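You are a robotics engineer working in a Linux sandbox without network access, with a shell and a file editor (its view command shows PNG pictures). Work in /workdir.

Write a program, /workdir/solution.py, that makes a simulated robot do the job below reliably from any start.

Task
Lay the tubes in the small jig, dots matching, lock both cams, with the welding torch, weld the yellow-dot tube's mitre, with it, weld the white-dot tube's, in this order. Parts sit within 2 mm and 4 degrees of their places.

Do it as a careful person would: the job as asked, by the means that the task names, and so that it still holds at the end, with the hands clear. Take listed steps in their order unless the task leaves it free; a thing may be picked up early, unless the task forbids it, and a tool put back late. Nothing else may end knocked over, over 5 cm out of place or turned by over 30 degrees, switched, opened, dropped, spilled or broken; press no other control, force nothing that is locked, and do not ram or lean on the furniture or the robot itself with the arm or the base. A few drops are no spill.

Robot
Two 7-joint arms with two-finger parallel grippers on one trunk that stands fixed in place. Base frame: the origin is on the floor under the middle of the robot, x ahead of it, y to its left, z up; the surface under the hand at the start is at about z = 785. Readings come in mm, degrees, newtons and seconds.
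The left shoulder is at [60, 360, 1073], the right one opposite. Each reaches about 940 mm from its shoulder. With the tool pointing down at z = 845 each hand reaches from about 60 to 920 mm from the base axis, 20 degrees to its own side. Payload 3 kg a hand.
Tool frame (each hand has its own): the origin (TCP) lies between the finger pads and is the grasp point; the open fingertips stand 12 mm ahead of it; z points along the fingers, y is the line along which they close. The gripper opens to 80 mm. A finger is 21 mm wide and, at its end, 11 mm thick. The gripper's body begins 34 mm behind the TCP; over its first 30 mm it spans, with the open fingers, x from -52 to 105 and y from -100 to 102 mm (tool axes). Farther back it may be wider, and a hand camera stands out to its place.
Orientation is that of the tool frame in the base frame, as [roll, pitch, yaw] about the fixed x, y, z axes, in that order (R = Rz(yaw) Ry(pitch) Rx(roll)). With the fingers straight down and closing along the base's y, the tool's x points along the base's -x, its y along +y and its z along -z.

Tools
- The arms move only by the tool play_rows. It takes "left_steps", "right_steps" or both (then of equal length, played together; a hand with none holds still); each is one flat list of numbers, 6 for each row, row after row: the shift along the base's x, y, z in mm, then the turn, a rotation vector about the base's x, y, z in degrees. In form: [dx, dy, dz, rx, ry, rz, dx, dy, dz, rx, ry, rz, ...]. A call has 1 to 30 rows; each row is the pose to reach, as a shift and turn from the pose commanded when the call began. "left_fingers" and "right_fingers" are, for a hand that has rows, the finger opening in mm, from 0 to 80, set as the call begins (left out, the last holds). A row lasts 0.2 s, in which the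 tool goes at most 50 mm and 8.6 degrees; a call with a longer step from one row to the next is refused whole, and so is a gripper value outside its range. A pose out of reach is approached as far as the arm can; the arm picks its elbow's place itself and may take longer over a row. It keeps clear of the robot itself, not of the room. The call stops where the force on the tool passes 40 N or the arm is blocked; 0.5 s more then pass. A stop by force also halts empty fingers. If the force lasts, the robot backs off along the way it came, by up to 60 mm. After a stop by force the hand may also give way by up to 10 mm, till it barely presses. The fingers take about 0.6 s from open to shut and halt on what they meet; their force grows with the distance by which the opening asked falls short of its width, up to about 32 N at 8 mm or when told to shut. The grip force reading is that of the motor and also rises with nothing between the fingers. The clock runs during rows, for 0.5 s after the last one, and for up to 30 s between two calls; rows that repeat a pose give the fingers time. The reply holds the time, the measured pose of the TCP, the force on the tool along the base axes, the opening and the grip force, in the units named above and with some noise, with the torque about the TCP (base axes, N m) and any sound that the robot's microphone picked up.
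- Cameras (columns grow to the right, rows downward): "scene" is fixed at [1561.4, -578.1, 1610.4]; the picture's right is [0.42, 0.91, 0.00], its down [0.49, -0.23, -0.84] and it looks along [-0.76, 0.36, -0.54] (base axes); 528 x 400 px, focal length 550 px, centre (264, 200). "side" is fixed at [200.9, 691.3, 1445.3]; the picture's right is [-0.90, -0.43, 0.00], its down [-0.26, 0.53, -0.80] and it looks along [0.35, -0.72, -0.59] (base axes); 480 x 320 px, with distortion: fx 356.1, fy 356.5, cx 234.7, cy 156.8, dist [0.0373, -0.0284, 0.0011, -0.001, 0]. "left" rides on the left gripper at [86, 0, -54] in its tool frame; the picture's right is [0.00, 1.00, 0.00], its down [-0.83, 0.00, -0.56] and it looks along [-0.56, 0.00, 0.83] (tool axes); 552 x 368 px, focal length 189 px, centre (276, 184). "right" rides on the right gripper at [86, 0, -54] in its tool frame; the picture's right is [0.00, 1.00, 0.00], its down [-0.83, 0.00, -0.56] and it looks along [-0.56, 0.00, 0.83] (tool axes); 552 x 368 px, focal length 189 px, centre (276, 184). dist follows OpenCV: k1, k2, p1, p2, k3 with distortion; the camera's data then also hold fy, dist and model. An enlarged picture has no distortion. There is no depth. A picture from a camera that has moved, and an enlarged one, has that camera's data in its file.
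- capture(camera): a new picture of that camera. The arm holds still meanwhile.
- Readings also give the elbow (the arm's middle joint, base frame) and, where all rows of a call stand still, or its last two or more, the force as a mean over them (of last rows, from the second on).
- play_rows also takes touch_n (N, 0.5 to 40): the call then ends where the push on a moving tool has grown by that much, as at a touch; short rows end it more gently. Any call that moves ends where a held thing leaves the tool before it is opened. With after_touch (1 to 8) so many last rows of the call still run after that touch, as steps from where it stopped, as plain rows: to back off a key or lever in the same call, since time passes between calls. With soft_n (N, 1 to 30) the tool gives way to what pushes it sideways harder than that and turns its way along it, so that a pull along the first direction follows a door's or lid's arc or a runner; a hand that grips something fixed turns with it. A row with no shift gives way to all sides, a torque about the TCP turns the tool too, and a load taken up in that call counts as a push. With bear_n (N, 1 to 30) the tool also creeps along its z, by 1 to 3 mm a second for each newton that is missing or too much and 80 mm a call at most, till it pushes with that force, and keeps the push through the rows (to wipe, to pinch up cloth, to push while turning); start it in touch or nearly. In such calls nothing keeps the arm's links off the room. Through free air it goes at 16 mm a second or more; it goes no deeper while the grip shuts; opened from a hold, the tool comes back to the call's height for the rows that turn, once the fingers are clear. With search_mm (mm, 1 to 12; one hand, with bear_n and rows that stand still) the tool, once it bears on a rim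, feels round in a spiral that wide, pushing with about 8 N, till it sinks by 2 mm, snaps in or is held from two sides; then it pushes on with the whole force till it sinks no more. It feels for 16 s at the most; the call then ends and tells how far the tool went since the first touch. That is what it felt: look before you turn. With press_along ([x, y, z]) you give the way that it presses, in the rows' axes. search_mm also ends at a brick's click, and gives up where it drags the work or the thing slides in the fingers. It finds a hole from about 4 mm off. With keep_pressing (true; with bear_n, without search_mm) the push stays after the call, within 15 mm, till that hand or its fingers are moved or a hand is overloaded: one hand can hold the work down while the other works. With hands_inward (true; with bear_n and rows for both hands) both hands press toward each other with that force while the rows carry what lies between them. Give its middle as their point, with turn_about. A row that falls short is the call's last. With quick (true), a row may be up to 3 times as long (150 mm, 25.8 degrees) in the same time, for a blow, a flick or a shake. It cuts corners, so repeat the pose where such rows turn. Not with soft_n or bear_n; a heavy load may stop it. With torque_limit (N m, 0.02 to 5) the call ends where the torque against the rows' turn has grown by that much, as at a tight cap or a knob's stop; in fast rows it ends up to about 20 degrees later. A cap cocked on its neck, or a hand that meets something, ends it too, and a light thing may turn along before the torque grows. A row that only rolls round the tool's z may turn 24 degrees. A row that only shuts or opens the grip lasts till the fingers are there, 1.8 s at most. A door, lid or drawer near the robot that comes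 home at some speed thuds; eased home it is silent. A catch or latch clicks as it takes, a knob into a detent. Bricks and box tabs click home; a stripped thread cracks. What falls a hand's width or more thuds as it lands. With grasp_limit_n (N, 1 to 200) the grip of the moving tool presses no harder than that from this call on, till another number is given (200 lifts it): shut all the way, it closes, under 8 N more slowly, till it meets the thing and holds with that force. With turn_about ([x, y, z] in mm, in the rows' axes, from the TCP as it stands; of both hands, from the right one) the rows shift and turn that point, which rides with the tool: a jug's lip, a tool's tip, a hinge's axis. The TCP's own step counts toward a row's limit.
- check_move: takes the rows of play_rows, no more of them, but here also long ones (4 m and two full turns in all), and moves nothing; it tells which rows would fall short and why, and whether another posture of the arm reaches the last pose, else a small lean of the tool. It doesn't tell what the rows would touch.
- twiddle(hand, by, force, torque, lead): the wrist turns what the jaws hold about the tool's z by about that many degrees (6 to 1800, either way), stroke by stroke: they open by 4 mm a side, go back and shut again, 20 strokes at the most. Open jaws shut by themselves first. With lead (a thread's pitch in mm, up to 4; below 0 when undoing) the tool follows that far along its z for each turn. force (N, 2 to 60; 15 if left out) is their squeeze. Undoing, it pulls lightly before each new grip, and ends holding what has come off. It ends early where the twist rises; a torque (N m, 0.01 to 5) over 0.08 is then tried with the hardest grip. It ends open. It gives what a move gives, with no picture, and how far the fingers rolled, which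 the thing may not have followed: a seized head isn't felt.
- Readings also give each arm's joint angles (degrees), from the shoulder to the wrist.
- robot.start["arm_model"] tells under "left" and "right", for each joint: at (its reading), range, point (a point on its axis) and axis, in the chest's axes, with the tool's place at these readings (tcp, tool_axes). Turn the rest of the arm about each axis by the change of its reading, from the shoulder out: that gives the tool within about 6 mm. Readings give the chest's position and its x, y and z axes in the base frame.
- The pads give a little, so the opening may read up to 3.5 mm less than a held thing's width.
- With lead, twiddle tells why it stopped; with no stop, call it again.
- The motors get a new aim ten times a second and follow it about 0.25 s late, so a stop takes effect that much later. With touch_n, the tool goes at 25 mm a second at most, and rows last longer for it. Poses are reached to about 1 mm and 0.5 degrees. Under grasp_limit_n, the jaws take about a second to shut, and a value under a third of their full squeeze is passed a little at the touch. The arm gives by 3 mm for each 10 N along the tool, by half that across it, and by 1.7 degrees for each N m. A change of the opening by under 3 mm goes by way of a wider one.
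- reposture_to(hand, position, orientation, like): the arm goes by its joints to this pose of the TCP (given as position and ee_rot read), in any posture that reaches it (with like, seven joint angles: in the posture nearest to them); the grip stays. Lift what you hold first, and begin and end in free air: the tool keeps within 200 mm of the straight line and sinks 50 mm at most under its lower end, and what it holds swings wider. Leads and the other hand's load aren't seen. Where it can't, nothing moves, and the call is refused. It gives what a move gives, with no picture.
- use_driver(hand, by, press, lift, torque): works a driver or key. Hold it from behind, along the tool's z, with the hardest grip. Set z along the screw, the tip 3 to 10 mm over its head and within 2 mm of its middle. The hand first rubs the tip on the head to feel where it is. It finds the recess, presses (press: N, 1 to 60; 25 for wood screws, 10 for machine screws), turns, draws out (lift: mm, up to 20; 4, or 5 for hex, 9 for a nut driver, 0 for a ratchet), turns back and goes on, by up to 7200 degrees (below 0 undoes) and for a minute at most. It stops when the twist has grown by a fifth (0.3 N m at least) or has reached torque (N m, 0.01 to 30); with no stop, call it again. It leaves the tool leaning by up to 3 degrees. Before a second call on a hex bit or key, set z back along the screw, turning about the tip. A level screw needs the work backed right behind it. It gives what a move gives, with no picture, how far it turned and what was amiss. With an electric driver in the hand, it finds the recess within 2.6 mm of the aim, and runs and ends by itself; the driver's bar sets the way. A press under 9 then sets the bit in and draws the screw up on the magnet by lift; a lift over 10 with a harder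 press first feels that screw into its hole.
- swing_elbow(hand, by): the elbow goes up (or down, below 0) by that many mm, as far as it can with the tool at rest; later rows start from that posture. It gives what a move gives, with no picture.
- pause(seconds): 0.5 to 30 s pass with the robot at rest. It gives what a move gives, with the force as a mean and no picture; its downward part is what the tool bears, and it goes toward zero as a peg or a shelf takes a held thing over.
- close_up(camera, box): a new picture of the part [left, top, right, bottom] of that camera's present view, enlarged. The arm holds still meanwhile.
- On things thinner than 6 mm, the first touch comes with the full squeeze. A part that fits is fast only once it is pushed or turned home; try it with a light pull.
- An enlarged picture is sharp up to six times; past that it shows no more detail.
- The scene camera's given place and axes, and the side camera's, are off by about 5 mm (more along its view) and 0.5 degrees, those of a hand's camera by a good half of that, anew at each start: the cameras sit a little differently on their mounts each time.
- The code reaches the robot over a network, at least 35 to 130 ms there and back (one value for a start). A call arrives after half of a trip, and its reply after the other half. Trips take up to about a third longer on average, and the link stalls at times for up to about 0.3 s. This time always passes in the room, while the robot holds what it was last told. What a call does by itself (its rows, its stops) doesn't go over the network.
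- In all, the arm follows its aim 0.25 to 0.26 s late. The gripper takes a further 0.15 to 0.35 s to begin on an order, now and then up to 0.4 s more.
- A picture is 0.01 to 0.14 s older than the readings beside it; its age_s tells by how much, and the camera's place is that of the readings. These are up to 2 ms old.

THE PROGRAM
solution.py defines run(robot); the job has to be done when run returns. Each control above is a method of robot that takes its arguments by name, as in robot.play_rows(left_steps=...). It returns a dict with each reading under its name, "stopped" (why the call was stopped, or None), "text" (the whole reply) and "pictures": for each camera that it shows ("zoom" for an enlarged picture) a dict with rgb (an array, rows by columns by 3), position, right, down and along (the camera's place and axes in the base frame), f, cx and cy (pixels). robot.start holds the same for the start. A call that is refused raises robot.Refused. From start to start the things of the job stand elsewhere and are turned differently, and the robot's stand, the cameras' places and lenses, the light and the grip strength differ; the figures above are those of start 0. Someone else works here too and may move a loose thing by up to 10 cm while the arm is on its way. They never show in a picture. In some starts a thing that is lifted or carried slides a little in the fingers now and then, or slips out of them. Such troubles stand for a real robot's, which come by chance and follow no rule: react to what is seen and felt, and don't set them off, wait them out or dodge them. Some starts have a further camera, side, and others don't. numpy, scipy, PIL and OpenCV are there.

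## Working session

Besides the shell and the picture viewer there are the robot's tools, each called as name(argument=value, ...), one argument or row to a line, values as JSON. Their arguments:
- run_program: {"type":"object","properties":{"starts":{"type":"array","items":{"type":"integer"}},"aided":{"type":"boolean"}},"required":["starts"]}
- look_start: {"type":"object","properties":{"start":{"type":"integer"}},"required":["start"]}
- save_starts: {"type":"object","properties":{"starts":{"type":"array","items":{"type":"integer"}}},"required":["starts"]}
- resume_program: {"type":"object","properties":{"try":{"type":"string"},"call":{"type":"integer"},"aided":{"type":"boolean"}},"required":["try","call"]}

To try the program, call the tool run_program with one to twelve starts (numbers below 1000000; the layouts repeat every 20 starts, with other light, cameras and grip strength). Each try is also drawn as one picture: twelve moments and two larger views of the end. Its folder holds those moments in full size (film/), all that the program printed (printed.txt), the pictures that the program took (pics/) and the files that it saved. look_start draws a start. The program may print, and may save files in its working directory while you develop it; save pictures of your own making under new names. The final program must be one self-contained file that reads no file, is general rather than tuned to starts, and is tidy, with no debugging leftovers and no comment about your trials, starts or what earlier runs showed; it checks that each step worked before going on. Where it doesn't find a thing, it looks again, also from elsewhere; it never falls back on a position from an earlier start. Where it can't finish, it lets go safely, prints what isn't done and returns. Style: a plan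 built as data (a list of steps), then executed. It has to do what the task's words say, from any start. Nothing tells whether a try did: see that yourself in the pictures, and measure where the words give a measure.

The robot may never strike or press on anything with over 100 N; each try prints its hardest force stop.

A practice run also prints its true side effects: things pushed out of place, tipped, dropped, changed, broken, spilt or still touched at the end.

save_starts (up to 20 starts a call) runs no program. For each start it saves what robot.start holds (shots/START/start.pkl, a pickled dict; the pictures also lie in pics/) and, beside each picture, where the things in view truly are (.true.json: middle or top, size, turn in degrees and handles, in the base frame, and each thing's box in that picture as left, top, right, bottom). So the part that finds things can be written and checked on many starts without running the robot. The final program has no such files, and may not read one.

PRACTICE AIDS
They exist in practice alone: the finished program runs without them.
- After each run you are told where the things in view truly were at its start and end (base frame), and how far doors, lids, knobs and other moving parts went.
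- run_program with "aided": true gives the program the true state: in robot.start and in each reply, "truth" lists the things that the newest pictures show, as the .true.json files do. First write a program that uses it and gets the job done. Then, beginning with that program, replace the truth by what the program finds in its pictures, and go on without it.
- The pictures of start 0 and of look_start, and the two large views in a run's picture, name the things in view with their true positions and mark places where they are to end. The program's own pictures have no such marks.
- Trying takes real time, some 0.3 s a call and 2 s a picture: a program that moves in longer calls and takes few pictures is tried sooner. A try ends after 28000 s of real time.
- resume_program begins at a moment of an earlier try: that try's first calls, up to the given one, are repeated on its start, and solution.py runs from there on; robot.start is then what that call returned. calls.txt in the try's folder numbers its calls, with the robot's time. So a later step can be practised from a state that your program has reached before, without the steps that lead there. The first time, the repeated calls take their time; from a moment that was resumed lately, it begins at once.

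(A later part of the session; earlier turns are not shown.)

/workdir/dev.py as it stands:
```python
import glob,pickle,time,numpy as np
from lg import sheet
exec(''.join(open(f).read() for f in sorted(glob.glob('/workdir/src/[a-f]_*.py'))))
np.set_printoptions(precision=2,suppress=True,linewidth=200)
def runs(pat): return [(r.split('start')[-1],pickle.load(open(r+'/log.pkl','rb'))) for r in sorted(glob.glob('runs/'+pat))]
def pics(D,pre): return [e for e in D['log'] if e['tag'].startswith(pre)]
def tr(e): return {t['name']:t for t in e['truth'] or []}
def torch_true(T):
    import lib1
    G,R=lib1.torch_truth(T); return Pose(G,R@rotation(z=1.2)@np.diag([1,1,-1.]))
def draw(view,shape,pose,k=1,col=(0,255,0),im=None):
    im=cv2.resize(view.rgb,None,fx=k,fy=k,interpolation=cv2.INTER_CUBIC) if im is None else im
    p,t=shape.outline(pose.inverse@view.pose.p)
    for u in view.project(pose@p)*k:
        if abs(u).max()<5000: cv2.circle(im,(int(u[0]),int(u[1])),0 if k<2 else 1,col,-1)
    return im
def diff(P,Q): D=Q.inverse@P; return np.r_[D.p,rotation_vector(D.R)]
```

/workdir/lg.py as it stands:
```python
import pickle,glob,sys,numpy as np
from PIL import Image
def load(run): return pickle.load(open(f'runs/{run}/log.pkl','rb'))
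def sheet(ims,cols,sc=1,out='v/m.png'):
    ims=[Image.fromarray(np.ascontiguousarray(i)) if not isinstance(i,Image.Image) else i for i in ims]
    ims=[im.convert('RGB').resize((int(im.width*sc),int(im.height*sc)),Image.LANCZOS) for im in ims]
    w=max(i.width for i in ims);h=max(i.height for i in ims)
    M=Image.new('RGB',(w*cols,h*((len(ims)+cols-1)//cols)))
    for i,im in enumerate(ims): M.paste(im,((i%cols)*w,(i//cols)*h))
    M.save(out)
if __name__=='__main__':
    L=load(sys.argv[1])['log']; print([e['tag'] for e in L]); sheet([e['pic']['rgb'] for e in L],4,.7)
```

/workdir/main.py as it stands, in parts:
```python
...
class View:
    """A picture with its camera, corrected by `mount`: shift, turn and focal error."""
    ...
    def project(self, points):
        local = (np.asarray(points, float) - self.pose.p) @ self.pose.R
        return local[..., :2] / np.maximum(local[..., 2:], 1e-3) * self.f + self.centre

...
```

run_program(
  starts=[0,2,3,5,7,10,11,12,13,14,20,23],
  aided=true,
)

```text
start 0: the program crashed; ended at 127 s after 70 calls; force stops 0; side effects: none; picture: runs/031_start0/film.png
truly, at the start (base frame, mm): mitred bar middle [576.0, 131.0, 797.0], turned 91.0 degrees; yellow-dot tube middle [558.0, 191.0, 797.0], turned -5.0 degrees; white-dot tube middle [537.0, 298.0, 797.0], turned 149.0 degrees; welding torch middle [583.0, -399.0, 801.0], turned -1.0 degrees; torch trigger middle [593.0, -380.0, 801.0], turned to -0.0 degrees (shut 0.0, open 8.0); angle bracket middle [787.0, -100.0, 804.0], turned -90.0 degrees; butt joint plate middle [764.0, 340.0, 787.0], turned -90.0 degrees; fillet base plate middle [770.0, -100.0, 787.0], turned -90.0 degrees; white cam lever middle [670.0, 10.0, 811.0],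 turned to 90.0 degrees (shut 0.0, open 90.0); yellow cam lever middle [560.0, 10.0, 811.0], turned to 90.0 degrees (shut 0.0, open 90.0); butt joint plate middle [816.0, 340.0, 787.0], turned -90.0 degrees; near clamp arm middle [969.0, -331.0, 900.0], turned to 1.3 degrees (shut 0.0, open 85.0); near clamp handle middle [1001.0, -331.0, 950.0], turned to -0.0 degrees (shut 0.0, open 60.0); near frame rail middle [945.0, -58.0, 869.0], turned -90.0 degrees; channel offcut middle [810.0, 29.0, 810.0], turned -90.0 degrees; torch cable middle [949.0, -390.0, 858.0]
truly, at the end (base frame, mm): mitred bar middle [535.0, 98.0, 797.0], turned 96.0 degrees; yellow-dot tube middle [467.0, -51.0, 797.0], turned -75.0 degrees; white-dot tube middle [537.0, 298.0, 797.0], turned 149.0 degrees; welding torch middle [583.0, -399.0, 801.0], turned -1.0 degrees; yellow cam lever middle [560.0, 10.0, 811.0], turned to 90.0 degrees (shut 0.0, open 90.0); white cam lever middle [670.0, 10.0, 811.0], turned to 90.0 degrees (shut 0.0, open 90.0); torch trigger middle [593.0, -380.0, 801.0], turned to -0.0 degrees (shut 0.0, open 8.0); gas nozzle middle [466.0, -520.0, 800.0], turned -1.0 degrees; angle bracket middle [787.0, -100.0, 804.0], turned -90.0 degrees; fillet base plate middle [770.0, -100.0, 787.0], turned -90.0 degrees; channel offcut middle [810.0, 29.0, 810.0], turned -90.0 degrees; channel offcut middle [810.0, 106.0, 810.0], turned -92.0 degrees; near frame rail middle [945.0, -58.0, 869.0], turned -90.0 degrees
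truly, parts that move: torch trigger turns from 0 (shut) to 8 (open) degrees: -0 at the start, -0 to -0 on the way, -0 at the end; white cam lever turns from 0 (shut) to 90 (open) degrees: 90 at the start, 90 to 90 on the way, 90 at the end; yellow cam lever turns from 0 (shut) to 90 (open) degrees: 90 at the start, 90 to 90 on the way, 90 at the end; near clamp arm turns from 0 (shut) to 85 (open) degrees: 1.3 at the start, 1.3 to 1.3 on the way, 1.3 at the end; near clamp handle turns from 0 (shut) to 60 (open) degrees: -0 at the start, -0 to -0 on the way, -0 at the end
Traceback (most recent call last):
  File "solution.py", line 1275, in run
    try: _run(_Spy(robot))
         ~~~~^^^^^^^^^^^^^
  File "solution.py", line 1205, in run
    action(job, *arguments)
    ~~~~~~^^^^^^^^^^^^^^^^^
  File "solution.py", line 1312, in _exp
    else: _drop(job,part,rng)
          ~~~~~^^^^^^^^^^^^^^
  File "solution.py", line 1306, in _drop
    _w('TRUTH',[(k[:3],t['centre'],t['yaw'],t['tilt']) for k,t in _ST['T'].items() if 'dot' in k or 'mitred' in k or 'cam' in k])
                                   ~^^^^^^^
KeyError: 'yaw'

start 2: the program crashed; ended at 128 s after 67 calls; force stops 0; side effects: none; picture: runs/031_start2/film.png
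truly, at the start (base frame, mm): mitred bar middle [501.0, 124.0, 797.0], turned 60.0 degrees; yellow-dot tube middle [414.0, 231.0, 797.0], turned -156.0 degrees; white-dot tube middle [556.0, 271.0, 797.0], turned -43.0 degrees; welding torch middle [498.0, -421.0, 801.0], turned -4.0 degrees; butt joint plate middle [664.0, 290.0, 787.0], turned -90.0 degrees; white cam lever middle [570.0, -40.0, 811.0], turned to 90.0 degrees (shut 0.0, open 90.0); angle bracket middle [687.0, -150.0, 804.0], turned -90.0 degrees; fillet base plate middle [670.0, -150.0, 787.0], turned -90.0 degrees; yellow cam lever middle [460.0, -40.0, 811.0], turned to 90.0 degrees (shut 0.0, open 90.0); butt joint plate middle [716.0, 290.0, 787.0], turned -90.0 degrees; channel offcut middle [710.0, -21.0, 810.0], turned -90.0 degrees; near frame rail middle [846.0, -108.0, 869.0], turned -90.0 degrees; channel offcut middle [710.0, 56.0, 810.0], turned -92.0 degrees; torch trigger middle [509.0, -402.0, 802.0], turned to -0.0 degrees (shut 0.0, open 8.0); box section offcut middle [730.0, 492.0, 812.0], turned 0.0 degrees; near clamp handle middle [901.0, -381.0, 950.0], turned to -0.0 degrees (shut 0.0, open 60.0)
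truly, at the end (base frame, mm): mitred bar middle [519.0, -171.0, 814.0], turned -76.0 degrees; yellow-dot tube middle [414.0, 231.0, 797.0], turned -156.0 degrees; white-dot tube middle [556.0, 271.0, 797.0], turned -43.0 degrees; welding torch middle [498.0, -421.0, 801.0], turned -4.0 degrees; white cam lever middle [570.0, -40.0, 811.0], turned to 90.0 degrees (shut 0.0, open 90.0); yellow cam lever middle [460.0, -40.0, 811.0], turned to 90.0 degrees (shut 0.0, open 90.0); angle bracket middle [687.0, -150.0, 804.0], turned -90.0 degrees; torch trigger middle [509.0, -402.0, 802.0], turned to -0.0 degrees (shut 0.0, open 8.0); fillet base plate middle [670.0, -150.0, 787.0], turned -90.0 degrees; channel offcut middle [710.0, -21.0, 810.0], turned -90.0 degrees; gas nozzle middle [374.0, -535.0, 800.0], turned -4.0 degrees; near frame rail middle [846.0, -108.0, 869.0], turned -90.0 degrees; torch cable middle [815.0, -464.0, 850.0]; channel offcut middle [710.0, 56.0, 810.0], turned -92.0 degrees; near clamp arm middle [869.0, -381.0, 900.0], turned to 1.3 degrees (shut 0.0, open 85.0); near clamp handle middle [901.0, -381.0, 950.0], turned to -0.0 degrees (shut 0.0, open 60.0)
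truly, parts that move: white cam lever turns from 0 (shut) to 90 (open) degrees: 90 at the start, 90 to 90 on the way, 90 at the end; yellow cam lever turns from 0 (shut) to 90 (open) degrees: 90 at the start, 90 to 90 on the way, 90 at the end; torch trigger turns from 0 (shut) to 8 (open) degrees: -0 at the start, -0 to -0 on the way, -0 at the end; near clamp handle turns from 0 (shut) to 60 (open) degrees: -0 at the start, -0 to -0 on the way, -0 at the end; near clamp arm turns from 0 (shut) to 85 (open) degrees: 1.3 at the start, 1.3 to 1.3 on the way, 1.3 at the end; first ram pusher slides from 0 (shut) to 25 (open) mm: 21.7 at the start, 21.7 to 21.7 on the way, 21.7 at the end
Traceback (most recent call last):
  File "solution.py", line 1275, in run
    try: _run(_Spy(robot))
         ~~~~^^^^^^^^^^^^^
  File "solution.py", line 1205, in run
    action(job, *arguments)
    ~~~~~~^^^^^^^^^^^^^^^^^
  File "solution.py", line 1312, in _exp
    else: _drop(job,part,rng)
          ~~~~~^^^^^^^^^^^^^^
  File "solution.py", line 1306, in _drop
    _w('TRUTH',[(k[:3],t['centre'],t['yaw'],t['tilt']) for k,t in _ST['T'].items() if 'dot' in k or 'mitred' in k or 'cam' in k])
                                   ~^^^^^^^
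KeyError: 'yaw'

start 3: the program crashed; ended at 163 s after 86 calls; force stops 0; side effects: none; picture: runs/031_start3/film.png
truly, at the start (base frame, mm): mitred bar middle [680.0, 133.0, 797.0], turned -114.0 degrees; yellow-dot tube middle [576.0, 53.0, 797.0], turned -177.0 degrees; white-dot tube middle [631.0, 307.0, 797.0], turned -77.0 degrees; welding torch middle [641.0, -416.0, 801.0], turned -4.0 degrees; torch trigger middle [652.0, -396.0, 802.0], turned to -0.0 degrees (shut 0.0, open 8.0); yellow cam lever middle [610.0, -40.0, 811.0], turned to 90.0 degrees (shut 0.0, open 90.0); white cam lever middle [720.0, -40.0, 811.0], turned to 90.0 degrees (shut 0.0, open 90.0); angle bracket middle [837.0, -150.0, 804.0], turned -90.0 degrees; fillet base plate middle [820.0, -150.0, 787.0], turned -90.0 degrees; channel offcut middle [860.0, -21.0, 810.0], turned -90.0 degrees; gas nozzle middle [519.0, -531.0, 800.0], turned -4.0 degrees; near frame rail middle [996.0, -108.0, 869.0], turned -90.0 degrees; near clamp arm middle [1019.0, -381.0, 900.0], turned to 1.3 degrees (shut 0.0, open 85.0)
truly, at the end (base frame, mm): mitred bar middle [666.0, -187.0, 807.0], turned -90.0 degrees; yellow-dot tube middle [584.0, -3.0, 807.0], turned -149.0 degrees; white-dot tube middle [631.0, 307.0, 797.0], turned -77.0 degrees; welding torch middle [641.0, -416.0, 801.0], turned -4.0 degrees; yellow cam lever middle [610.0, -40.0, 811.0], turned to 90.0 degrees (shut 0.0, open 90.0); white cam lever middle [720.0, -40.0, 811.0], turned to 90.0 degrees (shut 0.0, open 90.0); gas nozzle middle [519.0, -531.0, 800.0], turned -4.0 degrees; torch trigger middle [652.0, -396.0, 802.0], turned to -0.0 degrees (shut 0.0, open 8.0); channel offcut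 middle [860.0, -21.0, 810.0], turned -90.0 degrees; angle bracket middle [837.0, -150.0, 804.0], turned -90.0 degrees; fillet base plate middle [820.0, -150.0, 787.0], turned -90.0 degrees; channel offcut middle [860.0, 56.0, 810.0], turned -92.0 degrees; near frame rail middle [996.0, -108.0, 869.0], turned -90.0 degrees
truly, parts that move: torch trigger turns from 0 (shut) to 8 (open) degrees: -0 at the start, -0 to -0 on the way, -0 at the end; yellow cam lever turns from 0 (shut) to 90 (open) degrees: 90 at the start, 90 to 90 on the way, 90 at the end; white cam lever turns from 0 (shut) to 90 (open) degrees: 90 at the start, 90 to 90 on the way, 90 at the end; near clamp arm turns from 0 (shut) to 85 (open) degrees: 1.3 at the start, 1.3 to 1.3 on the way, 1.3 at the end; near clamp handle turns from 0 (shut) to 60 (open) degrees: -0 at the start, -0 to -0 on the way, -0 at the end
Traceback (most recent call last):
  File "solution.py", line 1275, in run
    try: _run(_Spy(robot))
         ~~~~^^^^^^^^^^^^^
  File "solution.py", line 1205, in run
    action(job, *arguments)
    ~~~~~~^^^^^^^^^^^^^^^^^
  File "solution.py", line 1312, in _exp
    else: _drop(job,part,rng)
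          ~~~~~^^^^^^^^^^^^^^
  File "solution.py", line 1306, in _drop
    _w('TRUTH',[(k[:3],t['centre'],t['yaw'],t['tilt']) for k,t in _ST['T'].items() if 'dot' in k or 'mitred' in k or 'cam' in k])
                                   ~^^^^^^^
KeyError: 'yaw'

start 5: the program crashed; ended at 198 s after 107 calls; force stops 0; side effects: none; picture: runs/031_start5/film.png
truly, at the start (base frame, mm): mitred bar middle [549.0, 204.0, 797.0], turned 66.0 degrees; yellow-dot tube middle [653.0, 379.0, 797.0], turned 34.0 degrees; white-dot tube middle [515.0, 375.0, 797.0], turned -80.0 degrees; welding torch middle [592.0, -313.0, 801.0], turned -2.0 degrees; angle bracket middle [787.0, -50.0, 804.0], turned -90.0 degrees; fillet base plate middle [770.0, -50.0, 787.0], turned -90.0 degrees; torch trigger middle [603.0, -294.0, 802.0], turned to -0.0 degrees (shut 0.0, open 8.0); white cam lever middle [670.0, 60.0, 811.0], turned to 90.0 degrees (shut 0.0, open 90.0); yellow cam lever middle [560.0, 60.0, 811.0], turned to 90.0 degrees (shut 0.0, open 90.0); near frame rail middle [946.0, -8.0, 869.0], turned -90.0 degrees; channel offcut middle [810.0, 79.0, 810.0], turned -90.0 degrees; near clamp arm middle [969.0, -281.0, 900.0], turned to 1.3 degrees (shut 0.0, open 85.0); near clamp handle middle [1001.0, -281.0, 950.0], turned to -0.0 degrees (shut 0.0, open 60.0); torch cable middle [922.0, -379.0, 852.0]; channel offcut middle [810.0, 156.0, 810.0], turned -92.0 degrees; gas nozzle middle [473.0, -431.0, 800.0], turned -2.0 degrees
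truly, at the end (base frame, mm): mitred bar middle [615.0, -87.0, 807.0], turned -90.0 degrees; yellow-dot tube middle [548.0, -29.0, 807.0], turned -90.0 degrees; white-dot tube middle [507.0, 372.0, 797.0], turned -81.0 degrees; welding torch middle [592.0, -313.0, 801.0], turned -2.0 degrees; gas nozzle middle [473.0, -431.0, 800.0], turned -2.0 degrees; torch trigger middle [603.0, -294.0, 802.0], turned to -0.0 degrees (shut 0.0, open 8.0); butt joint plate middle [764.0, 390.0, 787.0], turned -90.0 degrees; yellow cam lever middle [560.0, 60.0, 811.0], turned to 90.0 degrees (shut 0.0, open 90.0); butt joint plate middle [816.0, 390.0, 787.0], turned -90.0 degrees; white cam lever middle [670.0, 60.0, 811.0], turned to 90.0 degrees (shut 0.0, open 90.0); channel offcut middle [810.0, 156.0, 810.0], turned -92.0 degrees; channel offcut middle [810.0, 79.0, 810.0], turned -90.0 degrees; box section offcut middle [830.0, 592.0, 812.0], turned 0.0 degrees; tube offcut middle [838.0, -620.0, 800.0], turned -35.0 degrees; torch cable middle [922.0, -379.0, 852.0]; first ram pusher middle [952.0, -466.0, 877.0], slid to 21.7 (shut 0.0, open 25.0)
truly, parts that move: torch trigger turns from 0 (shut) to 8 (open) degrees: -0 at the start, -0 to -0 on the way, -0 at the end; white cam lever turns from 0 (shut) to 90 (open) degrees: 90 at the start, 90 to 90 on the way, 90 at the end; yellow cam lever turns from 0 (shut) to 90 (open) degrees: 90 at the start, 90 to 90 on the way, 90 at the end; near clamp arm turns from 0 (shut) to 85 (open) degrees: 1.3 at the start, 1.3 to 1.3 on the way, 1.3 at the end; near clamp handle turns from 0 (shut) to 60 (open) degrees: -0 at the start, -0 to -0 on the way, -0 at the end; first ram pusher slides from 0 (shut) to 25 (open) mm: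 21.7 at the start, 21.7 to 21.7 on the way, 21.7 at the end
Traceback (most recent call last):
  File "solution.py", line 1275, in run
    try: _run(_Spy(robot))
         ~~~~^^^^^^^^^^^^^
  File "solution.py", line 1205, in run
    action(job, *arguments)
    ~~~~~~^^^^^^^^^^^^^^^^^
  File "solution.py", line 1312, in _exp
    else: _drop(job,part,rng)
          ~~~~~^^^^^^^^^^^^^^
  File "solution.py", line 1306, in _drop
    _w('TRUTH',[(k[:3],t['centre'],t['yaw'],t['tilt']) for k,t in _ST['T'].items() if 'dot' in k or 'mitred' in k or 'cam' in k])
                                   ~^^^^^^^
KeyError: 'yaw'

start 7: the program crashed; ended at 133 s after 68 calls; force stops 0; side effects: none; picture: runs/031_start7/film.png
truly, at the start (base frame, mm): mitred bar middle [545.0, 144.0, 797.0], turned -84.0 degrees; yellow-dot tube middle [637.0, 219.0, 797.0], turned 172.0 degrees; white-dot tube middle [525.0, 377.0, 797.0], turned 81.0 degrees; welding torch middle [531.0, -414.0, 802.0], turned 1.0 degrees; yellow cam lever middle [510.0, 10.0, 811.0], turned to 90.0 degrees (shut 0.0, open 90.0); white cam lever middle [620.0, 10.0, 811.0], turned to 90.0 degrees (shut 0.0, open 90.0); angle bracket middle [737.0, -100.0, 804.0], turned -90.0 degrees; torch trigger middle [540.0, -394.0, 802.0], turned to -0.0 degrees (shut 0.0, open 8.0); fillet base plate middle [720.0, -100.0, 787.0], turned -90.0 degrees; butt joint plate middle [714.0, 340.0, 787.0], turned -90.0 degrees; channel offcut middle [760.0, 29.0, 810.0], turned -90.0 degrees; butt joint plate middle [766.0, 340.0, 787.0], turned -90.0 degrees; channel offcut middle [760.0, 106.0, 810.0], turned -92.0 degrees
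truly, at the end (base frame, mm): mitred bar middle [564.0, -95.0, 818.0], turned -89.0 degrees; yellow-dot tube middle [637.0, 219.0, 797.0], turned 172.0 degrees; white-dot tube middle [525.0, 377.0, 797.0], turned 81.0 degrees; welding torch middle [531.0, -414.0, 802.0], turned 1.0 degrees; white cam lever middle [620.0, 10.0, 811.0], turned to 90.0 degrees (shut 0.0, open 90.0); yellow cam lever middle [510.0, 10.0, 811.0], turned to 90.0 degrees (shut 0.0, open 90.0); angle bracket middle [737.0, -100.0, 804.0], turned -90.0 degrees; torch trigger middle [540.0, -394.0, 802.0], turned to -0.0 degrees (shut 0.0, open 8.0); fillet base plate middle [720.0, -100.0, 787.0], turned -90.0 degrees; gas nozzle middle [419.0, -539.0, 800.0], turned 1.0 degrees; channel offcut middle [760.0, 29.0, 810.0], turned -90.0 degrees; near frame rail middle [895.0, -58.0, 869.0], turned -90.0 degrees; channel offcut middle [760.0, 106.0, 810.0], turned -92.0 degrees; near clamp arm middle [919.0, -331.0, 900.0], turned to 1.3 degrees (shut 0.0, open 85.0); first ram pusher middle [902.0, -516.0, 877.0], slid to 21.7 (shut 0.0, open 25.0); torch cable middle [896.0, -385.0, 859.0]
truly, parts that move: yellow cam lever turns from 0 (shut) to 90 (open) degrees: 90 at the start, 90 to 90 on the way, 90 at the end; white cam lever turns from 0 (shut) to 90 (open) degrees: 90 at the start, 90 to 90 on the way, 90 at the end; torch trigger turns from 0 (shut) to 8 (open) degrees: -0 at the start, -0 to -0 on the way, -0 at the end; near clamp arm turns from 0 (shut) to 85 (open) degrees: 1.3 at the start, 1.3 to 1.3 on the way, 1.3 at the end; first ram pusher slides from 0 (shut) to 25 (open) mm: 21.7 at the start, 21.7 to 21.7 on the way, 21.7 at the end; near clamp handle turns from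 0 (shut) to 60 (open) degrees: -0 at the start, -0 to -0 on the way, -0 at the end
Traceback (most recent call last):
  File "solution.py", line 1275, in run
    try: _run(_Spy(robot))
         ~~~~^^^^^^^^^^^^^
  File "solution.py", line 1205, in run
    action(job, *arguments)
    ~~~~~~^^^^^^^^^^^^^^^^^
  File "solution.py", line 1312, in _exp
    else: _drop(job,part,rng)
          ~~~~~^^^^^^^^^^^^^^
  File "solution.py", line 1306, in _drop
    _w('TRUTH',[(k[:3],t['centre'],t['yaw'],t['tilt']) for k,t in _ST['T'].items() if 'dot' in k or 'mitred' in k or 'cam' in k])
                                   ~^^^^^^^
KeyError: 'yaw'

start 10: the program crashed; ended at 163 s after 88 calls; force stops 0; side effects: none; picture: runs/031_start10/film.png
truly, at the start (base frame, mm): mitred bar middle [603.0, 272.0, 797.0], turned 104.0 degrees; yellow-dot tube middle [582.0, 437.0, 797.0], turned -164.0 degrees; white-dot tube middle [591.0, 357.0, 797.0], turned -170.0 degrees; welding torch middle [631.0, -313.0, 802.0], turned 3.0 degrees; yellow cam lever middle [610.0, 110.0, 811.0], turned to 90.0 degrees (shut 0.0, open 90.0); white cam lever middle [720.0, 110.0, 811.0], turned to 90.0 degrees (shut 0.0, open 90.0); angle bracket middle [837.0, 0.0, 804.0], turned -90.0 degrees; torch trigger middle [640.0, -292.0, 802.0], turned to -0.0 degrees (shut 0.0, open 8.0); fillet base plate middle [820.0, 0.0, 787.0], turned -90.0 degrees; channel offcut middle [860.0, 129.0, 810.0], turned -90.0 degrees
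truly, at the end (base frame, mm): mitred bar middle [665.0, -38.0, 807.0], turned -90.0 degrees; yellow-dot tube middle [560.0, 145.0, 807.0], turned -112.0 degrees; white-dot tube middle [591.0, 357.0, 797.0], turned -170.0 degrees; welding torch middle [631.0, -313.0, 802.0], turned 3.0 degrees; yellow cam lever middle [610.0, 110.0, 811.0], turned to 90.0 degrees (shut 0.0, open 90.0); white cam lever middle [720.0, 110.0, 811.0], turned to 90.0 degrees (shut 0.0, open 90.0); gas nozzle middle [524.0, -441.0, 800.0], turned 3.0 degrees; angle bracket middle [837.0, 0.0, 804.0], turned -90.0 degrees; fillet base plate middle [820.0, 0.0, 787.0], turned -90.0 degrees; torch trigger middle [640.0, -292.0, 802.0], turned to -0.0 degrees (shut 0.0, open 8.0); channel offcut middle [860.0, 129.0, 810.0], turned -90.0 degrees; channel offcut middle [860.0, 206.0, 810.0], turned -92.0 degrees; near frame rail middle [996.0, 42.0, 869.0], turned -90.0 degrees; earth magnet middle [540.0, -813.0, 816.0], turned -90.0 degrees; wire speed dial middle [766.0, -824.0, 1004.0], turned to 120.0 degrees (shut 0.0, open 240.0)
truly, parts that move: yellow cam lever turns from 0 (shut) to 90 (open) degrees: 90 at the start, 90 to 90 on the way, 90 at the end; white cam lever turns from 0 (shut) to 90 (open) degrees: 90 at the start, 90 to 90 on the way, 90 at the end; torch trigger turns from 0 (shut) to 8 (open) degrees: -0 at the start, -0 to -0 on the way, -0 at the end; near clamp arm turns from 0 (shut) to 85 (open) degrees: 1.3 at the start, 1.3 to 1.3 on the way, 1.3 at the end; wire speed dial turns from 0 (shut) to 240 (open) degrees: 120 at the start, 120 to 120 on the way, 120 at the end; near clamp handle turns from 0 (shut) to 60 (open) degrees: -0 at the start, -0 to -0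 on the way, -0 at the end
Traceback (most recent call last):
  File "solution.py", line 1275, in run
    try: _run(_Spy(robot))
         ~~~~^^^^^^^^^^^^^
  File "solution.py", line 1205, in run
    action(job, *arguments)
    ~~~~~~^^^^^^^^^^^^^^^^^
  File "solution.py", line 1312, in _exp
    else: _drop(job,part,rng)
          ~~~~~^^^^^^^^^^^^^^
  File "solution.py", line 1306, in _drop
    _w('TRUTH',[(k[:3],t['centre'],t['yaw'],t['tilt']) for k,t in _ST['T'].items() if 'dot' in k or 'mitred' in k or 'cam' in k])
                                   ~^^^^^^^
KeyError: 'yaw'

start 11: the program crashed; ended at 131 s after 68 calls; force stops 0; side effects: none; picture: runs/031_start11/film.png
truly, at the start (base frame, mm): mitred bar middle [487.0, 61.0, 797.0], turned -85.0 degrees; yellow-dot tube middle [488.0, 260.0, 797.0], turned 162.0 degrees; white-dot tube middle [457.0, 171.0, 797.0], turned -161.0 degrees; welding torch middle [478.0, -424.0, 802.0], turned 1.0 degrees; butt joint plate middle [664.0, 290.0, 787.0], turned -90.0 degrees; butt joint plate middle [716.0, 290.0, 787.0], turned -90.0 degrees; box section offcut middle [730.0, 492.0, 812.0], turned 0.0 degrees; torch trigger middle [487.0, -404.0, 802.0], turned to -0.0 degrees (shut 0.0, open 8.0); yellow cam lever middle [460.0, -40.0, 811.0], turned to 90.0 degrees (shut 0.0, open 90.0); white cam lever middle [570.0, -40.0, 811.0], turned to 90.0 degrees (shut 0.0, open 90.0); square tube middle [864.0, 462.0, 865.0], turned 0.0 degrees; angle bracket middle [687.0, -150.0, 804.0], turned -90.0 degrees; channel offcut middle [710.0, 56.0, 810.0], turned -92.0 degrees; fillet base plate middle [670.0, -150.0, 787.0], turned -90.0 degrees; square tube middle [867.0, 483.0,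 865.0], turned 0.0 degrees; square tube middle [870.0, 504.0, 865.0], turned 0.0 degrees
truly, at the end (base frame, mm): mitred bar middle [510.0, -143.0, 818.0], turned -89.0 degrees; yellow-dot tube middle [488.0, 260.0, 797.0], turned 162.0 degrees; white-dot tube middle [457.0, 171.0, 797.0], turned -161.0 degrees; welding torch middle [478.0, -424.0, 802.0], turned 1.0 degrees; white cam lever middle [570.0, -40.0, 811.0], turned to 90.0 degrees (shut 0.0, open 90.0); yellow cam lever middle [460.0, -40.0, 811.0], turned to 90.0 degrees (shut 0.0, open 90.0); angle bracket middle [687.0, -150.0, 804.0], turned -90.0 degrees; fillet base plate middle [670.0, -150.0, 787.0], turned -90.0 degrees; torch trigger middle [487.0, -404.0, 802.0], turned to -0.0 degrees (shut 0.0, open 8.0); channel offcut middle [710.0, -21.0, 810.0], turned -90.0 degrees; gas nozzle middle [365.0, -548.0, 801.0], turned 1.0 degrees; torch cable middle [816.0, -479.0, 852.0]; near frame rail middle [846.0, -108.0, 869.0], turned -90.0 degrees; channel offcut middle [710.0, 56.0, 810.0], turned -92.0 degrees; near clamp arm middle [869.0, -381.0, 900.0], turned to 1.3 degrees (shut 0.0, open 85.0); near clamp handle middle [901.0, -381.0, 950.0], turned to -0.0 degrees (shut 0.0, open 60.0)
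truly, parts that move: torch trigger turns from 0 (shut) to 8 (open) degrees: -0 at the start, -0 to -0 on the way, -0 at the end; yellow cam lever turns from 0 (shut) to 90 (open) degrees: 90 at the start, 90 to 90 on the way, 90 at the end; white cam lever turns from 0 (shut) to 90 (open) degrees: 90 at the start, 90 to 90 on the way, 90 at the end; near clamp arm turns from 0 (shut) to 85 (open) degrees: 1.3 at the start, 1.3 to 1.3 on the way, 1.3 at the end; near clamp handle turns from 0 (shut) to 60 (open) degrees: -0 at the start, -0 to -0 on the way, -0 at the end; first ram pusher slides from 0 (shut) to 25 (open) mm: 21.7 at the start, 21.7 to 21.7 on the way, 21.7 at the end
Traceback (most recent call last):
  File "solution.py", line 1275, in run
    try: _run(_Spy(robot))
         ~~~~^^^^^^^^^^^^^
  File "solution.py", line 1205, in run
    action(job, *arguments)
    ~~~~~~^^^^^^^^^^^^^^^^^
  File "solution.py", line 1312, in _exp
    else: _drop(job,part,rng)
          ~~~~~^^^^^^^^^^^^^^
  File "solution.py", line 1306, in _drop
    _w('TRUTH',[(k[:3],t['centre'],t['yaw'],t['tilt']) for k,t in _ST['T'].items() if 'dot' in k or 'mitred' in k or 'cam' in k])
                                   ~^^^^^^^
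KeyError: 'yaw'

start 12: the program crashed; ended at 164 s after 88 calls; force stops 0; side effects: none; picture: runs/031_start12/film.png
truly, at the start (base frame, mm): mitred bar middle [525.0, 149.0, 797.0], turned -105.0 degrees; yellow-dot tube middle [481.0, 287.0, 797.0], turned 97.0 degrees; white-dot tube middle [598.0, 303.0, 797.0], turned 53.0 degrees; welding torch middle [492.0, -375.0, 801.0], turned -3.0 degrees; angle bracket middle [687.0, -100.0, 804.0], turned -90.0 degrees; butt joint plate middle [664.0, 340.0, 787.0], turned -90.0 degrees; fillet base plate middle [670.0, -100.0, 787.0], turned -90.0 degrees; near frame rail middle [845.0, -58.0, 869.0], turned -90.0 degrees; butt joint plate middle [716.0, 340.0, 787.0], turned -90.0 degrees; white cam lever middle [570.0, 10.0, 811.0], turned to 90.0 degrees (shut 0.0, open 90.0); channel offcut middle [710.0, 29.0, 810.0], turned -90.0 degrees; channel offcut middle [710.0, 106.0, 810.0], turned -92.0 degrees; yellow cam lever middle [460.0, 10.0, 811.0], turned to 90.0 degrees (shut 0.0, open 90.0); near clamp handle middle [901.0, -331.0, 950.0], turned to -0.0 degrees (shut 0.0, open 60.0); near clamp arm middle [869.0, -331.0, 900.0], turned to 1.3 degrees (shut 0.0, open 85.0); box section offcut middle [730.0, 542.0, 812.0], turned 0.0 degrees
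truly, at the end (base frame, mm): mitred bar middle [514.0, -137.0, 807.0], turned -90.0 degrees; yellow-dot tube middle [478.0, 186.0, 797.0], turned 43.0 degrees; white-dot tube middle [598.0, 303.0, 797.0], turned 53.0 degrees; welding torch middle [492.0, -375.0, 801.0], turned -3.0 degrees; yellow cam lever middle [460.0, 10.0, 811.0], turned to 90.0 degrees (shut 0.0, open 90.0); white cam lever middle [570.0, 10.0, 811.0], turned to 90.0 degrees (shut 0.0, open 90.0); torch trigger middle [503.0, -355.0, 801.0], turned to -0.0 degrees (shut 0.0, open 8.0); channel offcut middle [710.0, 106.0, 810.0], turned -92.0 degrees; channel offcut middle [710.0, 29.0, 810.0], turned -90.0 degrees; gas nozzle middle [371.0, -491.0, 799.0], turned -3.0 degrees; butt joint plate middle [664.0, 340.0, 787.0], turned -90.0 degrees; torch cable middle [832.0, -409.0, 853.0]; angle bracket middle [687.0, -100.0, 804.0], turned -90.0 degrees; fillet base plate middle [670.0, -100.0, 787.0], turned -90.0 degrees; first ram pusher middle [852.0, -516.0, 877.0], slid to 21.7 (shut 0.0, open 25.0); near clamp arm middle [869.0, -331.0, 900.0], turned to 1.3 degrees (shut 0.0, open 85.0)
truly, parts that move: white cam lever turns from 0 (shut) to 90 (open) degrees: 90 at the start, 90 to 90 on the way, 90 at the end; yellow cam lever turns from 0 (shut) to 90 (open) degrees: 90 at the start, 90 to 90 on the way, 90 at the end; near clamp handle turns from 0 (shut) to 60 (open) degrees: -0 at the start, -0 to -0 on the way, -0 at the end; near clamp arm turns from 0 (shut) to 85 (open) degrees: 1.3 at the start, 1.3 to 1.3 on the way, 1.3 at the end; torch trigger turns from 0 (shut) to 8 (open) degrees: -0 at the start, -0 to -0 on the way, -0 at the end; first ram pusher slides from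 0 (shut) to 25 (open) mm: 21.7 at the start, 21.7 to 21.7 on the way, 21.7 at the end
Traceback (most recent call last):
  File "solution.py", line 1275, in run
    try: _run(_Spy(robot))
         ~~~~^^^^^^^^^^^^^
  File "solution.py", line 1205, in run
    action(job, *arguments)
    ~~~~~~^^^^^^^^^^^^^^^^^
  File "solution.py", line 1312, in _exp
    else: _drop(job,part,rng)
          ~~~~~^^^^^^^^^^^^^^
  File "solution.py", line 1306, in _drop
    _w('TRUTH',[(k[:3],t['centre'],t['yaw'],t['tilt']) for k,t in _ST['T'].items() if 'dot' in k or 'mitred' in k or 'cam' in k])
                                   ~^^^^^^^
KeyError: 'yaw'

start 13: the program crashed; ended at 230 s after 126 calls; force stops 0; side effects: none; picture: runs/031_start13/film.png
truly, at the start (base frame, mm): mitred bar middle [474.0, 243.0, 797.0], turned -85.0 degrees; yellow-dot tube middle [541.0, 296.0, 797.0], turned 5.0 degrees; white-dot tube middle [489.0, 378.0, 797.0], turned 31.0 degrees; welding torch middle [533.0, -293.0, 801.0], turned -1.0 degrees; angle bracket middle [737.0, 0.0, 804.0], turned -90.0 degrees; fillet base plate middle [720.0, 0.0, 787.0], turned -90.0 degrees; near frame rail middle [896.0, 42.0, 869.0], turned -90.0 degrees; white cam lever middle [620.0, 110.0, 811.0], turned to 90.0 degrees (shut 0.0, open 90.0); near clamp handle middle [951.0, -231.0, 950.0], turned to -0.0 degrees (shut 0.0, open 60.0); near clamp arm middle [919.0, -231.0, 900.0], turned to 1.3 degrees (shut 0.0, open 85.0); yellow cam lever middle [510.0, 110.0, 811.0], turned to 90.0 degrees (shut 0.0, open 90.0); channel offcut middle [760.0, 129.0, 810.0], turned -90.0 degrees; torch trigger middle [543.0, -273.0, 802.0], turned to -0.0 degrees (shut 0.0, open 8.0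); torch cable middle [904.0, -282.0, 861.0]; channel offcut middle [760.0, 206.0, 810.0], turned -92.0 degrees; butt joint plate middle [714.0, 440.0, 787.0], turned -90.0 degrees
truly, at the end (base frame, mm): mitred bar middle [565.0, -38.0, 807.0], turned -90.0 degrees; yellow-dot tube middle [498.0, 20.0, 807.0], turned -90.0 degrees; white-dot tube middle [593.0, 164.0, 807.0], turned 4.0 degrees; welding torch middle [533.0, -293.0, 801.0], turned -1.0 degrees; white cam lever middle [620.0, 110.0, 811.0], turned to 90.0 degrees (shut 0.0, open 90.0); channel offcut middle [760.0, 129.0, 810.0], turned -90.0 degrees; yellow cam lever middle [510.0, 110.0, 811.0], turned to 90.0 degrees (shut 0.0, open 90.0); angle bracket middle [737.0, 0.0, 804.0], turned -90.0 degrees; fillet base plate middle [720.0, 0.0, 787.0], turned -90.0 degrees; channel offcut middle [760.0, 206.0, 810.0], turned -92.0 degrees; gas nozzle middle [417.0, -415.0, 800.0], turned -1.0 degrees; near frame rail middle [896.0, 42.0, 869.0], turned -90.0 degrees; torch trigger middle [543.0, -273.0, 802.0], turned to -0.0 degrees (shut 0.0, open 8.0); tube offcut middle [788.0, -570.0, 800.0], turned -35.0 degrees; first ram pusher middle [902.0, -416.0, 877.0], slid to 21.7 (shut 0.0, open 25.0); tube offcut middle [785.0, -640.0, 800.0], turned -25.0 degrees
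truly, parts that move: white cam lever turns from 0 (shut) to 90 (open) degrees: 90 at the start, 90 to 90 on the way, 90 at the end; near clamp handle turns from 0 (shut) to 60 (open) degrees: -0 at the start, -0 to -0 on the way, -0 at the end; near clamp arm turns from 0 (shut) to 85 (open) degrees: 1.3 at the start, 1.3 to 1.3 on the way, 1.3 at the end; yellow cam lever turns from 0 (shut) to 90 (open) degrees: 90 at the start, 90 to 90 on the way, 90 at the end; torch trigger turns from 0 (shut) to 8 (open) degrees: -0 at the start, -0 to -0 on the way, -0 at the end; first ram pusher slides from 0 (shut) to 25 (open) mm: 21.7 at the start, 21.7 to 21.7 on the way, 21.7 at the end
Traceback (most recent call last):
  File "solution.py", line 1275, in run
    try: _run(_Spy(robot))
         ~~~~^^^^^^^^^^^^^
  File "solution.py", line 1205, in run
    action(job, *arguments)
    ~~~~~~^^^^^^^^^^^^^^^^^
  File "solution.py", line 1312, in _exp
    else: _drop(job,part,rng)
          ~~~~~^^^^^^^^^^^^^^
  File "solution.py", line 1306, in _drop
    _w('TRUTH',[(k[:3],t['centre'],t['yaw'],t['tilt']) for k,t in _ST['T'].items() if 'dot' in k or 'mitred' in k or 'cam' in k])
                                   ~^^^^^^^
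KeyError: 'yaw'

start 14: the program crashed; ended at 165 s after 88 calls; force stops 0; side effects: none; picture: runs/031_start14/film.png
truly, at the start (base frame, mm): mitred bar middle [558.0, 69.0, 797.0], turned 96.0 degrees; yellow-dot tube middle [629.0, 191.0, 797.0], turned -116.0 degrees; white-dot tube middle [541.0, 309.0, 797.0], turned -99.0 degrees; welding torch middle [531.0, -463.0, 802.0], turned 2.0 degrees; butt joint plate middle [714.0, 290.0, 787.0], turned -90.0 degrees; yellow cam lever middle [510.0, -40.0, 811.0], turned to 90.0 degrees (shut 0.0, open 90.0); butt joint plate middle [766.0, 290.0, 787.0], turned -90.0 degrees; white cam lever middle [620.0, -40.0, 811.0], turned to 90.0 degrees (shut 0.0, open 90.0); torch trigger middle [539.0, -443.0, 802.0], turned to -0.0 degrees (shut 0.0, open 8.0); box section offcut middle [780.0, 492.0, 812.0], turned 0.0 degrees; angle bracket middle [737.0, -150.0, 804.0], turned -90.0 degrees; fillet base plate middle [720.0, -150.0, 787.0], turned -90.0 degrees; channel offcut middle [760.0, 56.0, 810.0], turned -92.0 degrees; square tube middle [914.0, 462.0, 865.0], turned 0.0 degrees; channel offcut middle [760.0, -21.0, 810.0], turned -90.0 degrees; square tube middle [917.0, 483.0, 865.0], turned 0.0 degrees
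truly, at the end (base frame, mm): mitred bar middle [564.0, -187.0, 807.0], turned -90.0 degrees; yellow-dot tube middle [509.0, 2.0, 819.0], turned -94.0 degrees; white-dot tube middle [541.0, 309.0, 797.0], turned -99.0 degrees; welding torch middle [531.0, -463.0, 802.0], turned 2.0 degrees; yellow cam lever middle [510.0, -40.0, 811.0], turned to 90.0 degrees (shut 0.0, open 90.0); white cam lever middle [620.0, -40.0, 811.0], turned to 90.0 degrees (shut 0.0, open 90.0); torch trigger middle [539.0, -443.0, 802.0], turned to -0.0 degrees (shut 0.0, open 8.0); angle bracket middle [737.0, -150.0, 804.0], turned -90.0 degrees; fillet base plate middle [720.0, -150.0, 787.0], turned -90.0 degrees; gas nozzle middle [421.0, -591.0, 800.0], turned 2.0 degrees; channel offcut middle [760.0, -21.0, 810.0], turned -90.0 degrees; channel offcut middle [760.0, 56.0, 810.0], turned -92.0 degrees; near frame rail middle [896.0, -108.0, 869.0], turned -90.0 degrees; torch cable middle [897.0, -432.0, 859.0]; near clamp arm middle [919.0, -381.0, 900.0], turned to 1.3 degrees (shut 0.0, open 85.0); first ram pusher middle [902.0, -566.0, 877.0], slid to 21.7 (shut 0.0, open 25.0)
truly, parts that move: yellow cam lever turns from 0 (shut) to 90 (open) degrees: 90 at the start, 90 to 90 on the way, 90 at the end; white cam lever turns from 0 (shut) to 90 (open) degrees: 90 at the start, 90 to 90 on the way, 90 at the end; torch trigger turns from 0 (shut) to 8 (open) degrees: -0 at the start, -0 to -0 on the way, -0 at the end; near clamp arm turns from 0 (shut) to 85 (open) degrees: 1.3 at the start, 1.3 to 1.3 on the way, 1.3 at the end; first ram pusher slides from 0 (shut) to 25 (open) mm: 21.7 at the start, 21.7 to 21.7 on the way, 21.7 at the end; near clamp handle turns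 from 0 (shut) to 60 (open) degrees: -0 at the start, -0 to -0 on the way, -0 at the end
Traceback (most recent call last):
  File "solution.py", line 1275, in run
    try: _run(_Spy(robot))
         ~~~~^^^^^^^^^^^^^
  File "solution.py", line 1205, in run
    action(job, *arguments)
    ~~~~~~^^^^^^^^^^^^^^^^^
  File "solution.py", line 1312, in _exp
    else: _drop(job,part,rng)
          ~~~~~^^^^^^^^^^^^^^
  File "solution.py", line 1306, in _drop
    _w('TRUTH',[(k[:3],t['centre'],t['yaw'],t['tilt']) for k,t in _ST['T'].items() if 'dot' in k or 'mitred' in k or 'cam' in k])
                                   ~^^^^^^^
KeyError: 'yaw'

start 20: the program crashed; ended at 127 s after 68 calls; force stops 0; side effects: none; picture: runs/031_start20/film.png
truly, at the start (base frame, mm): mitred bar middle [576.0, 131.0, 797.0], turned 91.0 degrees; yellow-dot tube middle [558.0, 191.0, 797.0], turned -5.0 degrees; white-dot tube middle [537.0, 298.0, 797.0], turned 149.0 degrees; welding torch middle [583.0, -399.0, 801.0], turned -1.0 degrees; yellow cam lever middle [560.0, 10.0, 811.0], turned to 90.0 degrees (shut 0.0, open 90.0); torch trigger middle [593.0, -380.0, 801.0], turned to -0.0 degrees (shut 0.0, open 8.0); white cam lever middle [670.0, 10.0, 811.0], turned to 90.0 degrees (shut 0.0, open 90.0); angle bracket middle [787.0, -100.0, 804.0], turned -90.0 degrees; fillet base plate middle [770.0, -100.0, 787.0], turned -90.0 degrees; butt joint plate middle [764.0, 340.0, 787.0], turned -90.0 degrees; channel offcut middle [810.0, 29.0, 810.0], turned -90.0 degrees; gas nozzle middle [466.0, -520.0, 800.0], turned -1.0 degrees; butt joint plate middle [816.0, 340.0, 787.0], turned -90.0 degrees
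truly, at the end (base frame, mm): mitred bar middle [615.0, -134.0, 807.0], turned -90.0 degrees; yellow-dot tube middle [558.0, 191.0, 797.0], turned -5.0 degrees; white-dot tube middle [537.0, 298.0, 797.0], turned 149.0 degrees; welding torch middle [583.0, -399.0, 801.0], turned -1.0 degrees; white cam lever middle [670.0, 10.0, 811.0], turned to 90.0 degrees (shut 0.0, open 90.0); yellow cam lever middle [560.0, 10.0, 811.0], turned to 90.0 degrees (shut 0.0, open 90.0); angle bracket middle [787.0, -100.0, 804.0], turned -90.0 degrees; fillet base plate middle [770.0, -100.0, 787.0], turned -90.0 degrees; torch trigger middle [593.0, -380.0, 801.0], turned to -0.0 degrees (shut 0.0, open 8.0); gas nozzle middle [466.0, -520.0, 800.0], turned -1.0 degrees; channel offcut middle [810.0, 29.0, 810.0], turned -90.0 degrees; near frame rail middle [945.0, -58.0, 869.0], turned -90.0 degrees; channel offcut middle [810.0, 106.0, 810.0], turned -92.0 degrees; near clamp arm middle [969.0, -331.0, 900.0], turned to 1.3 degrees (shut 0.0, open 85.0); near clamp handle middle [1001.0, -331.0, 950.0], turned to -0.0 degrees (shut 0.0, open 60.0); torch cable middle [949.0, -390.0, 858.0]
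truly, parts that move: yellow cam lever turns from 0 (shut) to 90 (open) degrees: 90 at the start, 90 to 90 on the way, 90 at the end; torch trigger turns from 0 (shut) to 8 (open) degrees: -0 at the start, -0 to -0 on the way, -0 at the end; white cam lever turns from 0 (shut) to 90 (open) degrees: 90 at the start, 90 to 90 on the way, 90 at the end; near clamp arm turns from 0 (shut) to 85 (open) degrees: 1.3 at the start, 1.3 to 1.3 on the way, 1.3 at the end; near clamp handle turns from 0 (shut) to 60 (open) degrees: -0 at the start, -0 to -0 on the way, -0 at the end
Traceback (most recent call last):
  File "solution.py", line 1275, in run
    try: _run(_Spy(robot))
         ~~~~^^^^^^^^^^^^^
  File "solution.py", line 1205, in run
    action(job, *arguments)
    ~~~~~~^^^^^^^^^^^^^^^^^
  File "solution.py", line 1312, in _exp
    else: _drop(job,part,rng)
          ~~~~~^^^^^^^^^^^^^^
  File "solution.py", line 1306, in _drop
    _w('TRUTH',[(k[:3],t['centre'],t['yaw'],t['tilt']) for k,t in _ST['T'].items() if 'dot' in k or 'mitred' in k or 'cam' in k])
                                   ~^^^^^^^
KeyError: 'yaw'

start 23: the program crashed; ended at 204 s after 116 calls; force stops 0; side effects: none; picture: runs/031_start23/film.png
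truly, at the start (base frame, mm): mitred bar middle [680.0, 133.0, 797.0], turned -114.0 degrees; yellow-dot tube middle [576.0, 53.0, 797.0], turned -177.0 degrees; white-dot tube middle [631.0, 307.0, 797.0], turned -77.0 degrees; welding torch middle [641.0, -416.0, 801.0], turned -4.0 degrees; yellow cam lever middle [610.0, -40.0, 811.0], turned to 90.0 degrees (shut 0.0, open 90.0); white cam lever middle [720.0, -40.0, 811.0], turned to 90.0 degrees (shut 0.0, open 90.0); butt joint plate middle [814.0, 290.0, 787.0], turned -90.0 degrees
truly, at the end (base frame, mm): mitred bar middle [665.0, -188.0, 807.0], turned -90.0 degrees; yellow-dot tube middle [597.0, -128.0, 807.0], turned -90.0 degrees; white-dot tube middle [724.0, -86.0, 819.0], turned -126.0 degrees; welding torch middle [641.0, -416.0, 801.0], turned -4.0 degrees; white cam lever middle [720.0, -40.0, 811.0], turned to 89.8 degrees (shut 0.0, open 90.0); yellow cam lever middle [610.0, -40.0, 811.0], turned to 90.0 degrees (shut 0.0, open 90.0); channel offcut middle [860.0, -21.0, 810.0], turned -90.0 degrees; gas nozzle middle [519.0, -531.0, 800.0], turned -4.0 degrees; channel offcut middle [860.0, 56.0, 810.0], turned -92.0 degrees; angle bracket middle [837.0, -150.0, 804.0], turned -90.0 degrees; torch trigger middle [652.0, -396.0, 802.0], turned to -0.0 degrees (shut 0.0, open 8.0); fillet base plate middle [820.0, -150.0, 787.0], turned -90.0 degrees; near frame rail middle [996.0, -108.0, 869.0], turned -90.0 degrees; butt joint plate middle [814.0, 290.0, 787.0], turned -90.0 degrees; butt joint plate middle [866.0, 290.0, 787.0], turned -90.0 degrees
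truly, parts that move: yellow cam lever turns from 0 (shut) to 90 (open) degrees: 90 at the start, 90 to 90 on the way, 90 at the end; white cam lever turns from 0 (shut) to 90 (open) degrees: 90 at the start, 89.8 to 90 on the way, 89.8 at the end; torch trigger turns from 0 (shut) to 8 (open) degrees: -0 at the start, -0 to -0 on the way, -0 at the end; near clamp arm turns from 0 (shut) to 85 (open) degrees: 1.3 at the start, 1.3 to 1.3 on the way, 1.3 at the end; near clamp handle turns from 0 (shut) to 60 (open) degrees: -0 at the start, -0 to -0 on the way, -0 at the end
Traceback (most recent call last):
  File "solution.py", line 1275, in run
    try: _run(_Spy(robot))
         ~~~~^^^^^^^^^^^^^
  File "solution.py", line 1205, in run
    action(job, *arguments)
    ~~~~~~^^^^^^^^^^^^^^^^^
  File "solution.py", line 1312, in _exp
    else: _drop(job,part,rng)
          ~~~~~^^^^^^^^^^^^^^
  File "solution.py", line 1306, in _drop
    _w('TRUTH',[(k[:3],t['centre'],t['yaw'],t['tilt']) for k,t in _ST['T'].items() if 'dot' in k or 'mitred' in k or 'cam' in k])
                                   ~^^^^^^^
KeyError: 'yaw'
```

```bash
cd /workdir; grep -hE "DROP|TRUTH|left the tool" runs/031_*/log.txt | cut -c1-250 | sed 's/\.00//g; s/.*stopped in row/SLIP row/' | cut -c1-200
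```

```text
DROP 16 20 <[546.9 -63.2 871.3] [180.    0.   90.3]>
DROP 16 21 <[599.   45.2 871.5] [179.8  -0.2  87.6]>
DROP 12 14 <[ 514.9 -183.6  872.4] [-179.7    0.2    0.5]>
DROP 17 39 <[466.1 120.3 871.3] [ 179.6   -0.2 -168.7]>
DROP 18 26 <[614.5  73.8 870. ] [180.   -0.3 104.1]>
DROP 14 18 <[ 500.9 -115.5  871.1] [180.    0.1  90.2]>
DROP 28 32 <[ 515.7 -181.8  869.7] [-179.3   -0.3    0.2]>
DROP 34 37 <[ 615.2 -133.1  872. ] [-180.    -0.2    0. ]>
DROP 22 23 <[725.2 -76.4 871.5] [-180.    14.7   91. ]>
DROP 10 20 <[590.9 -54.1 872.6] [-179.9   -0.1   58.4]>
SLIP row 9 (left hand): the held thing left the tool; the commanded pose is now the measured one
DROP 20 22 <[533.  332.4 871.9] [-179.5   -0.1   98.5]>
DROP 13 15 <[ 566.6 -134.5  871.8] [ 179.9    0.2 -179.6]>
```

```bash
cd /workdir && cat > t25.py <<'EOF'
from dev import *
import sys
NM={'red':'mitred bar','yellow':'yellow-dot tube','white':'white-dot tube'}
ims=[]
for name,D in runs('031*'):
    es=[e for e in D['log'] if 'drop:' in e['tag']]
    if not es: continue
    c=es[0]['tag'].split('drop:')[1]; t=next((tr(e)[NM[c]] for e in es if NM[c] in tr(e)),None)
    print(name,c,len(es),t and (t['centre'],t['yaw'],t['tilt']),[int(e['pic']['f']) for e in es])
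    v=View(es[4]['pic'],es[4]['mount']); u=v.project(np.array(t['centre'])).astype(int)
    im=cv2.copyMakeBorder(v.rgb,200,200,200,200,0)[u[1]+200-110:u[1]+200+110,u[0]+200-130:u[0]+200+130].copy()
    cv2.putText(im,name,(3,15),0,0.5,(0,255,0),1); ims.append(im)
im=np.vstack([np.hstack(ims[k:k+4]) for k in range(0,12,4)])
cv2.imwrite('v/m.png',im[...,::-1]); print(cv2.__version__,hasattr(cv2,'createLineSegmentDetector'))
EOF
python3 t25.py
```

```text
0 yellow 6 ([467.0, -51.0, 797.0], -75.0, 90) [279, 271, 291, 295, 278, 290]
10 yellow 6 ([560.0, 145.0, 807.0], -112.0, 103) [280, 271, 291, 297, 276, 289]
11 red 6 ([510.0, -143.0, 818.0], -89.0, 0) [282, 268, 297, 300, 277, 289]
12 yellow 6 ([478.0, 186.0, 797.0], 43.0, 0) [280, 268, 291, 300, 275, 290]
13 white 6 ([593.0, 164.0, 807.0], 4.0, 90) [282, 270, 292, 297, 278, 289]
14 yellow 6 ([509.0, 2.0, 819.0], -94.0, 91) [282, 272, 290, 304, 276, 290]
2 red 6 ([519.0, -171.0, 814.0], -76.0, 57) [282, 267, 296, 302, 276, 290]
20 red 6 ([615.0, -134.0, 807.0], -90.0, 0) [301, 270, 291, 298, 279, 287]
23 white 6 ([724.0, -86.0, 819.0], -126.0, 75) [354, 270, 282, 289, 276, 353]
3 yellow 6 ([584.0, -3.0, 807.0], -149.0, 0) [280, 268, 291, 292, 279, 287]
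5 white 6 ([507.0, 372.0, 797.0], -81.0, 0) [280, 270, 292, 301, 276, 289]
7 red 6 ([564.0, -95.0, 818.0], -89.0, 0) [284, 268, 291, 301, 276, 289]
4.12.0 True
```

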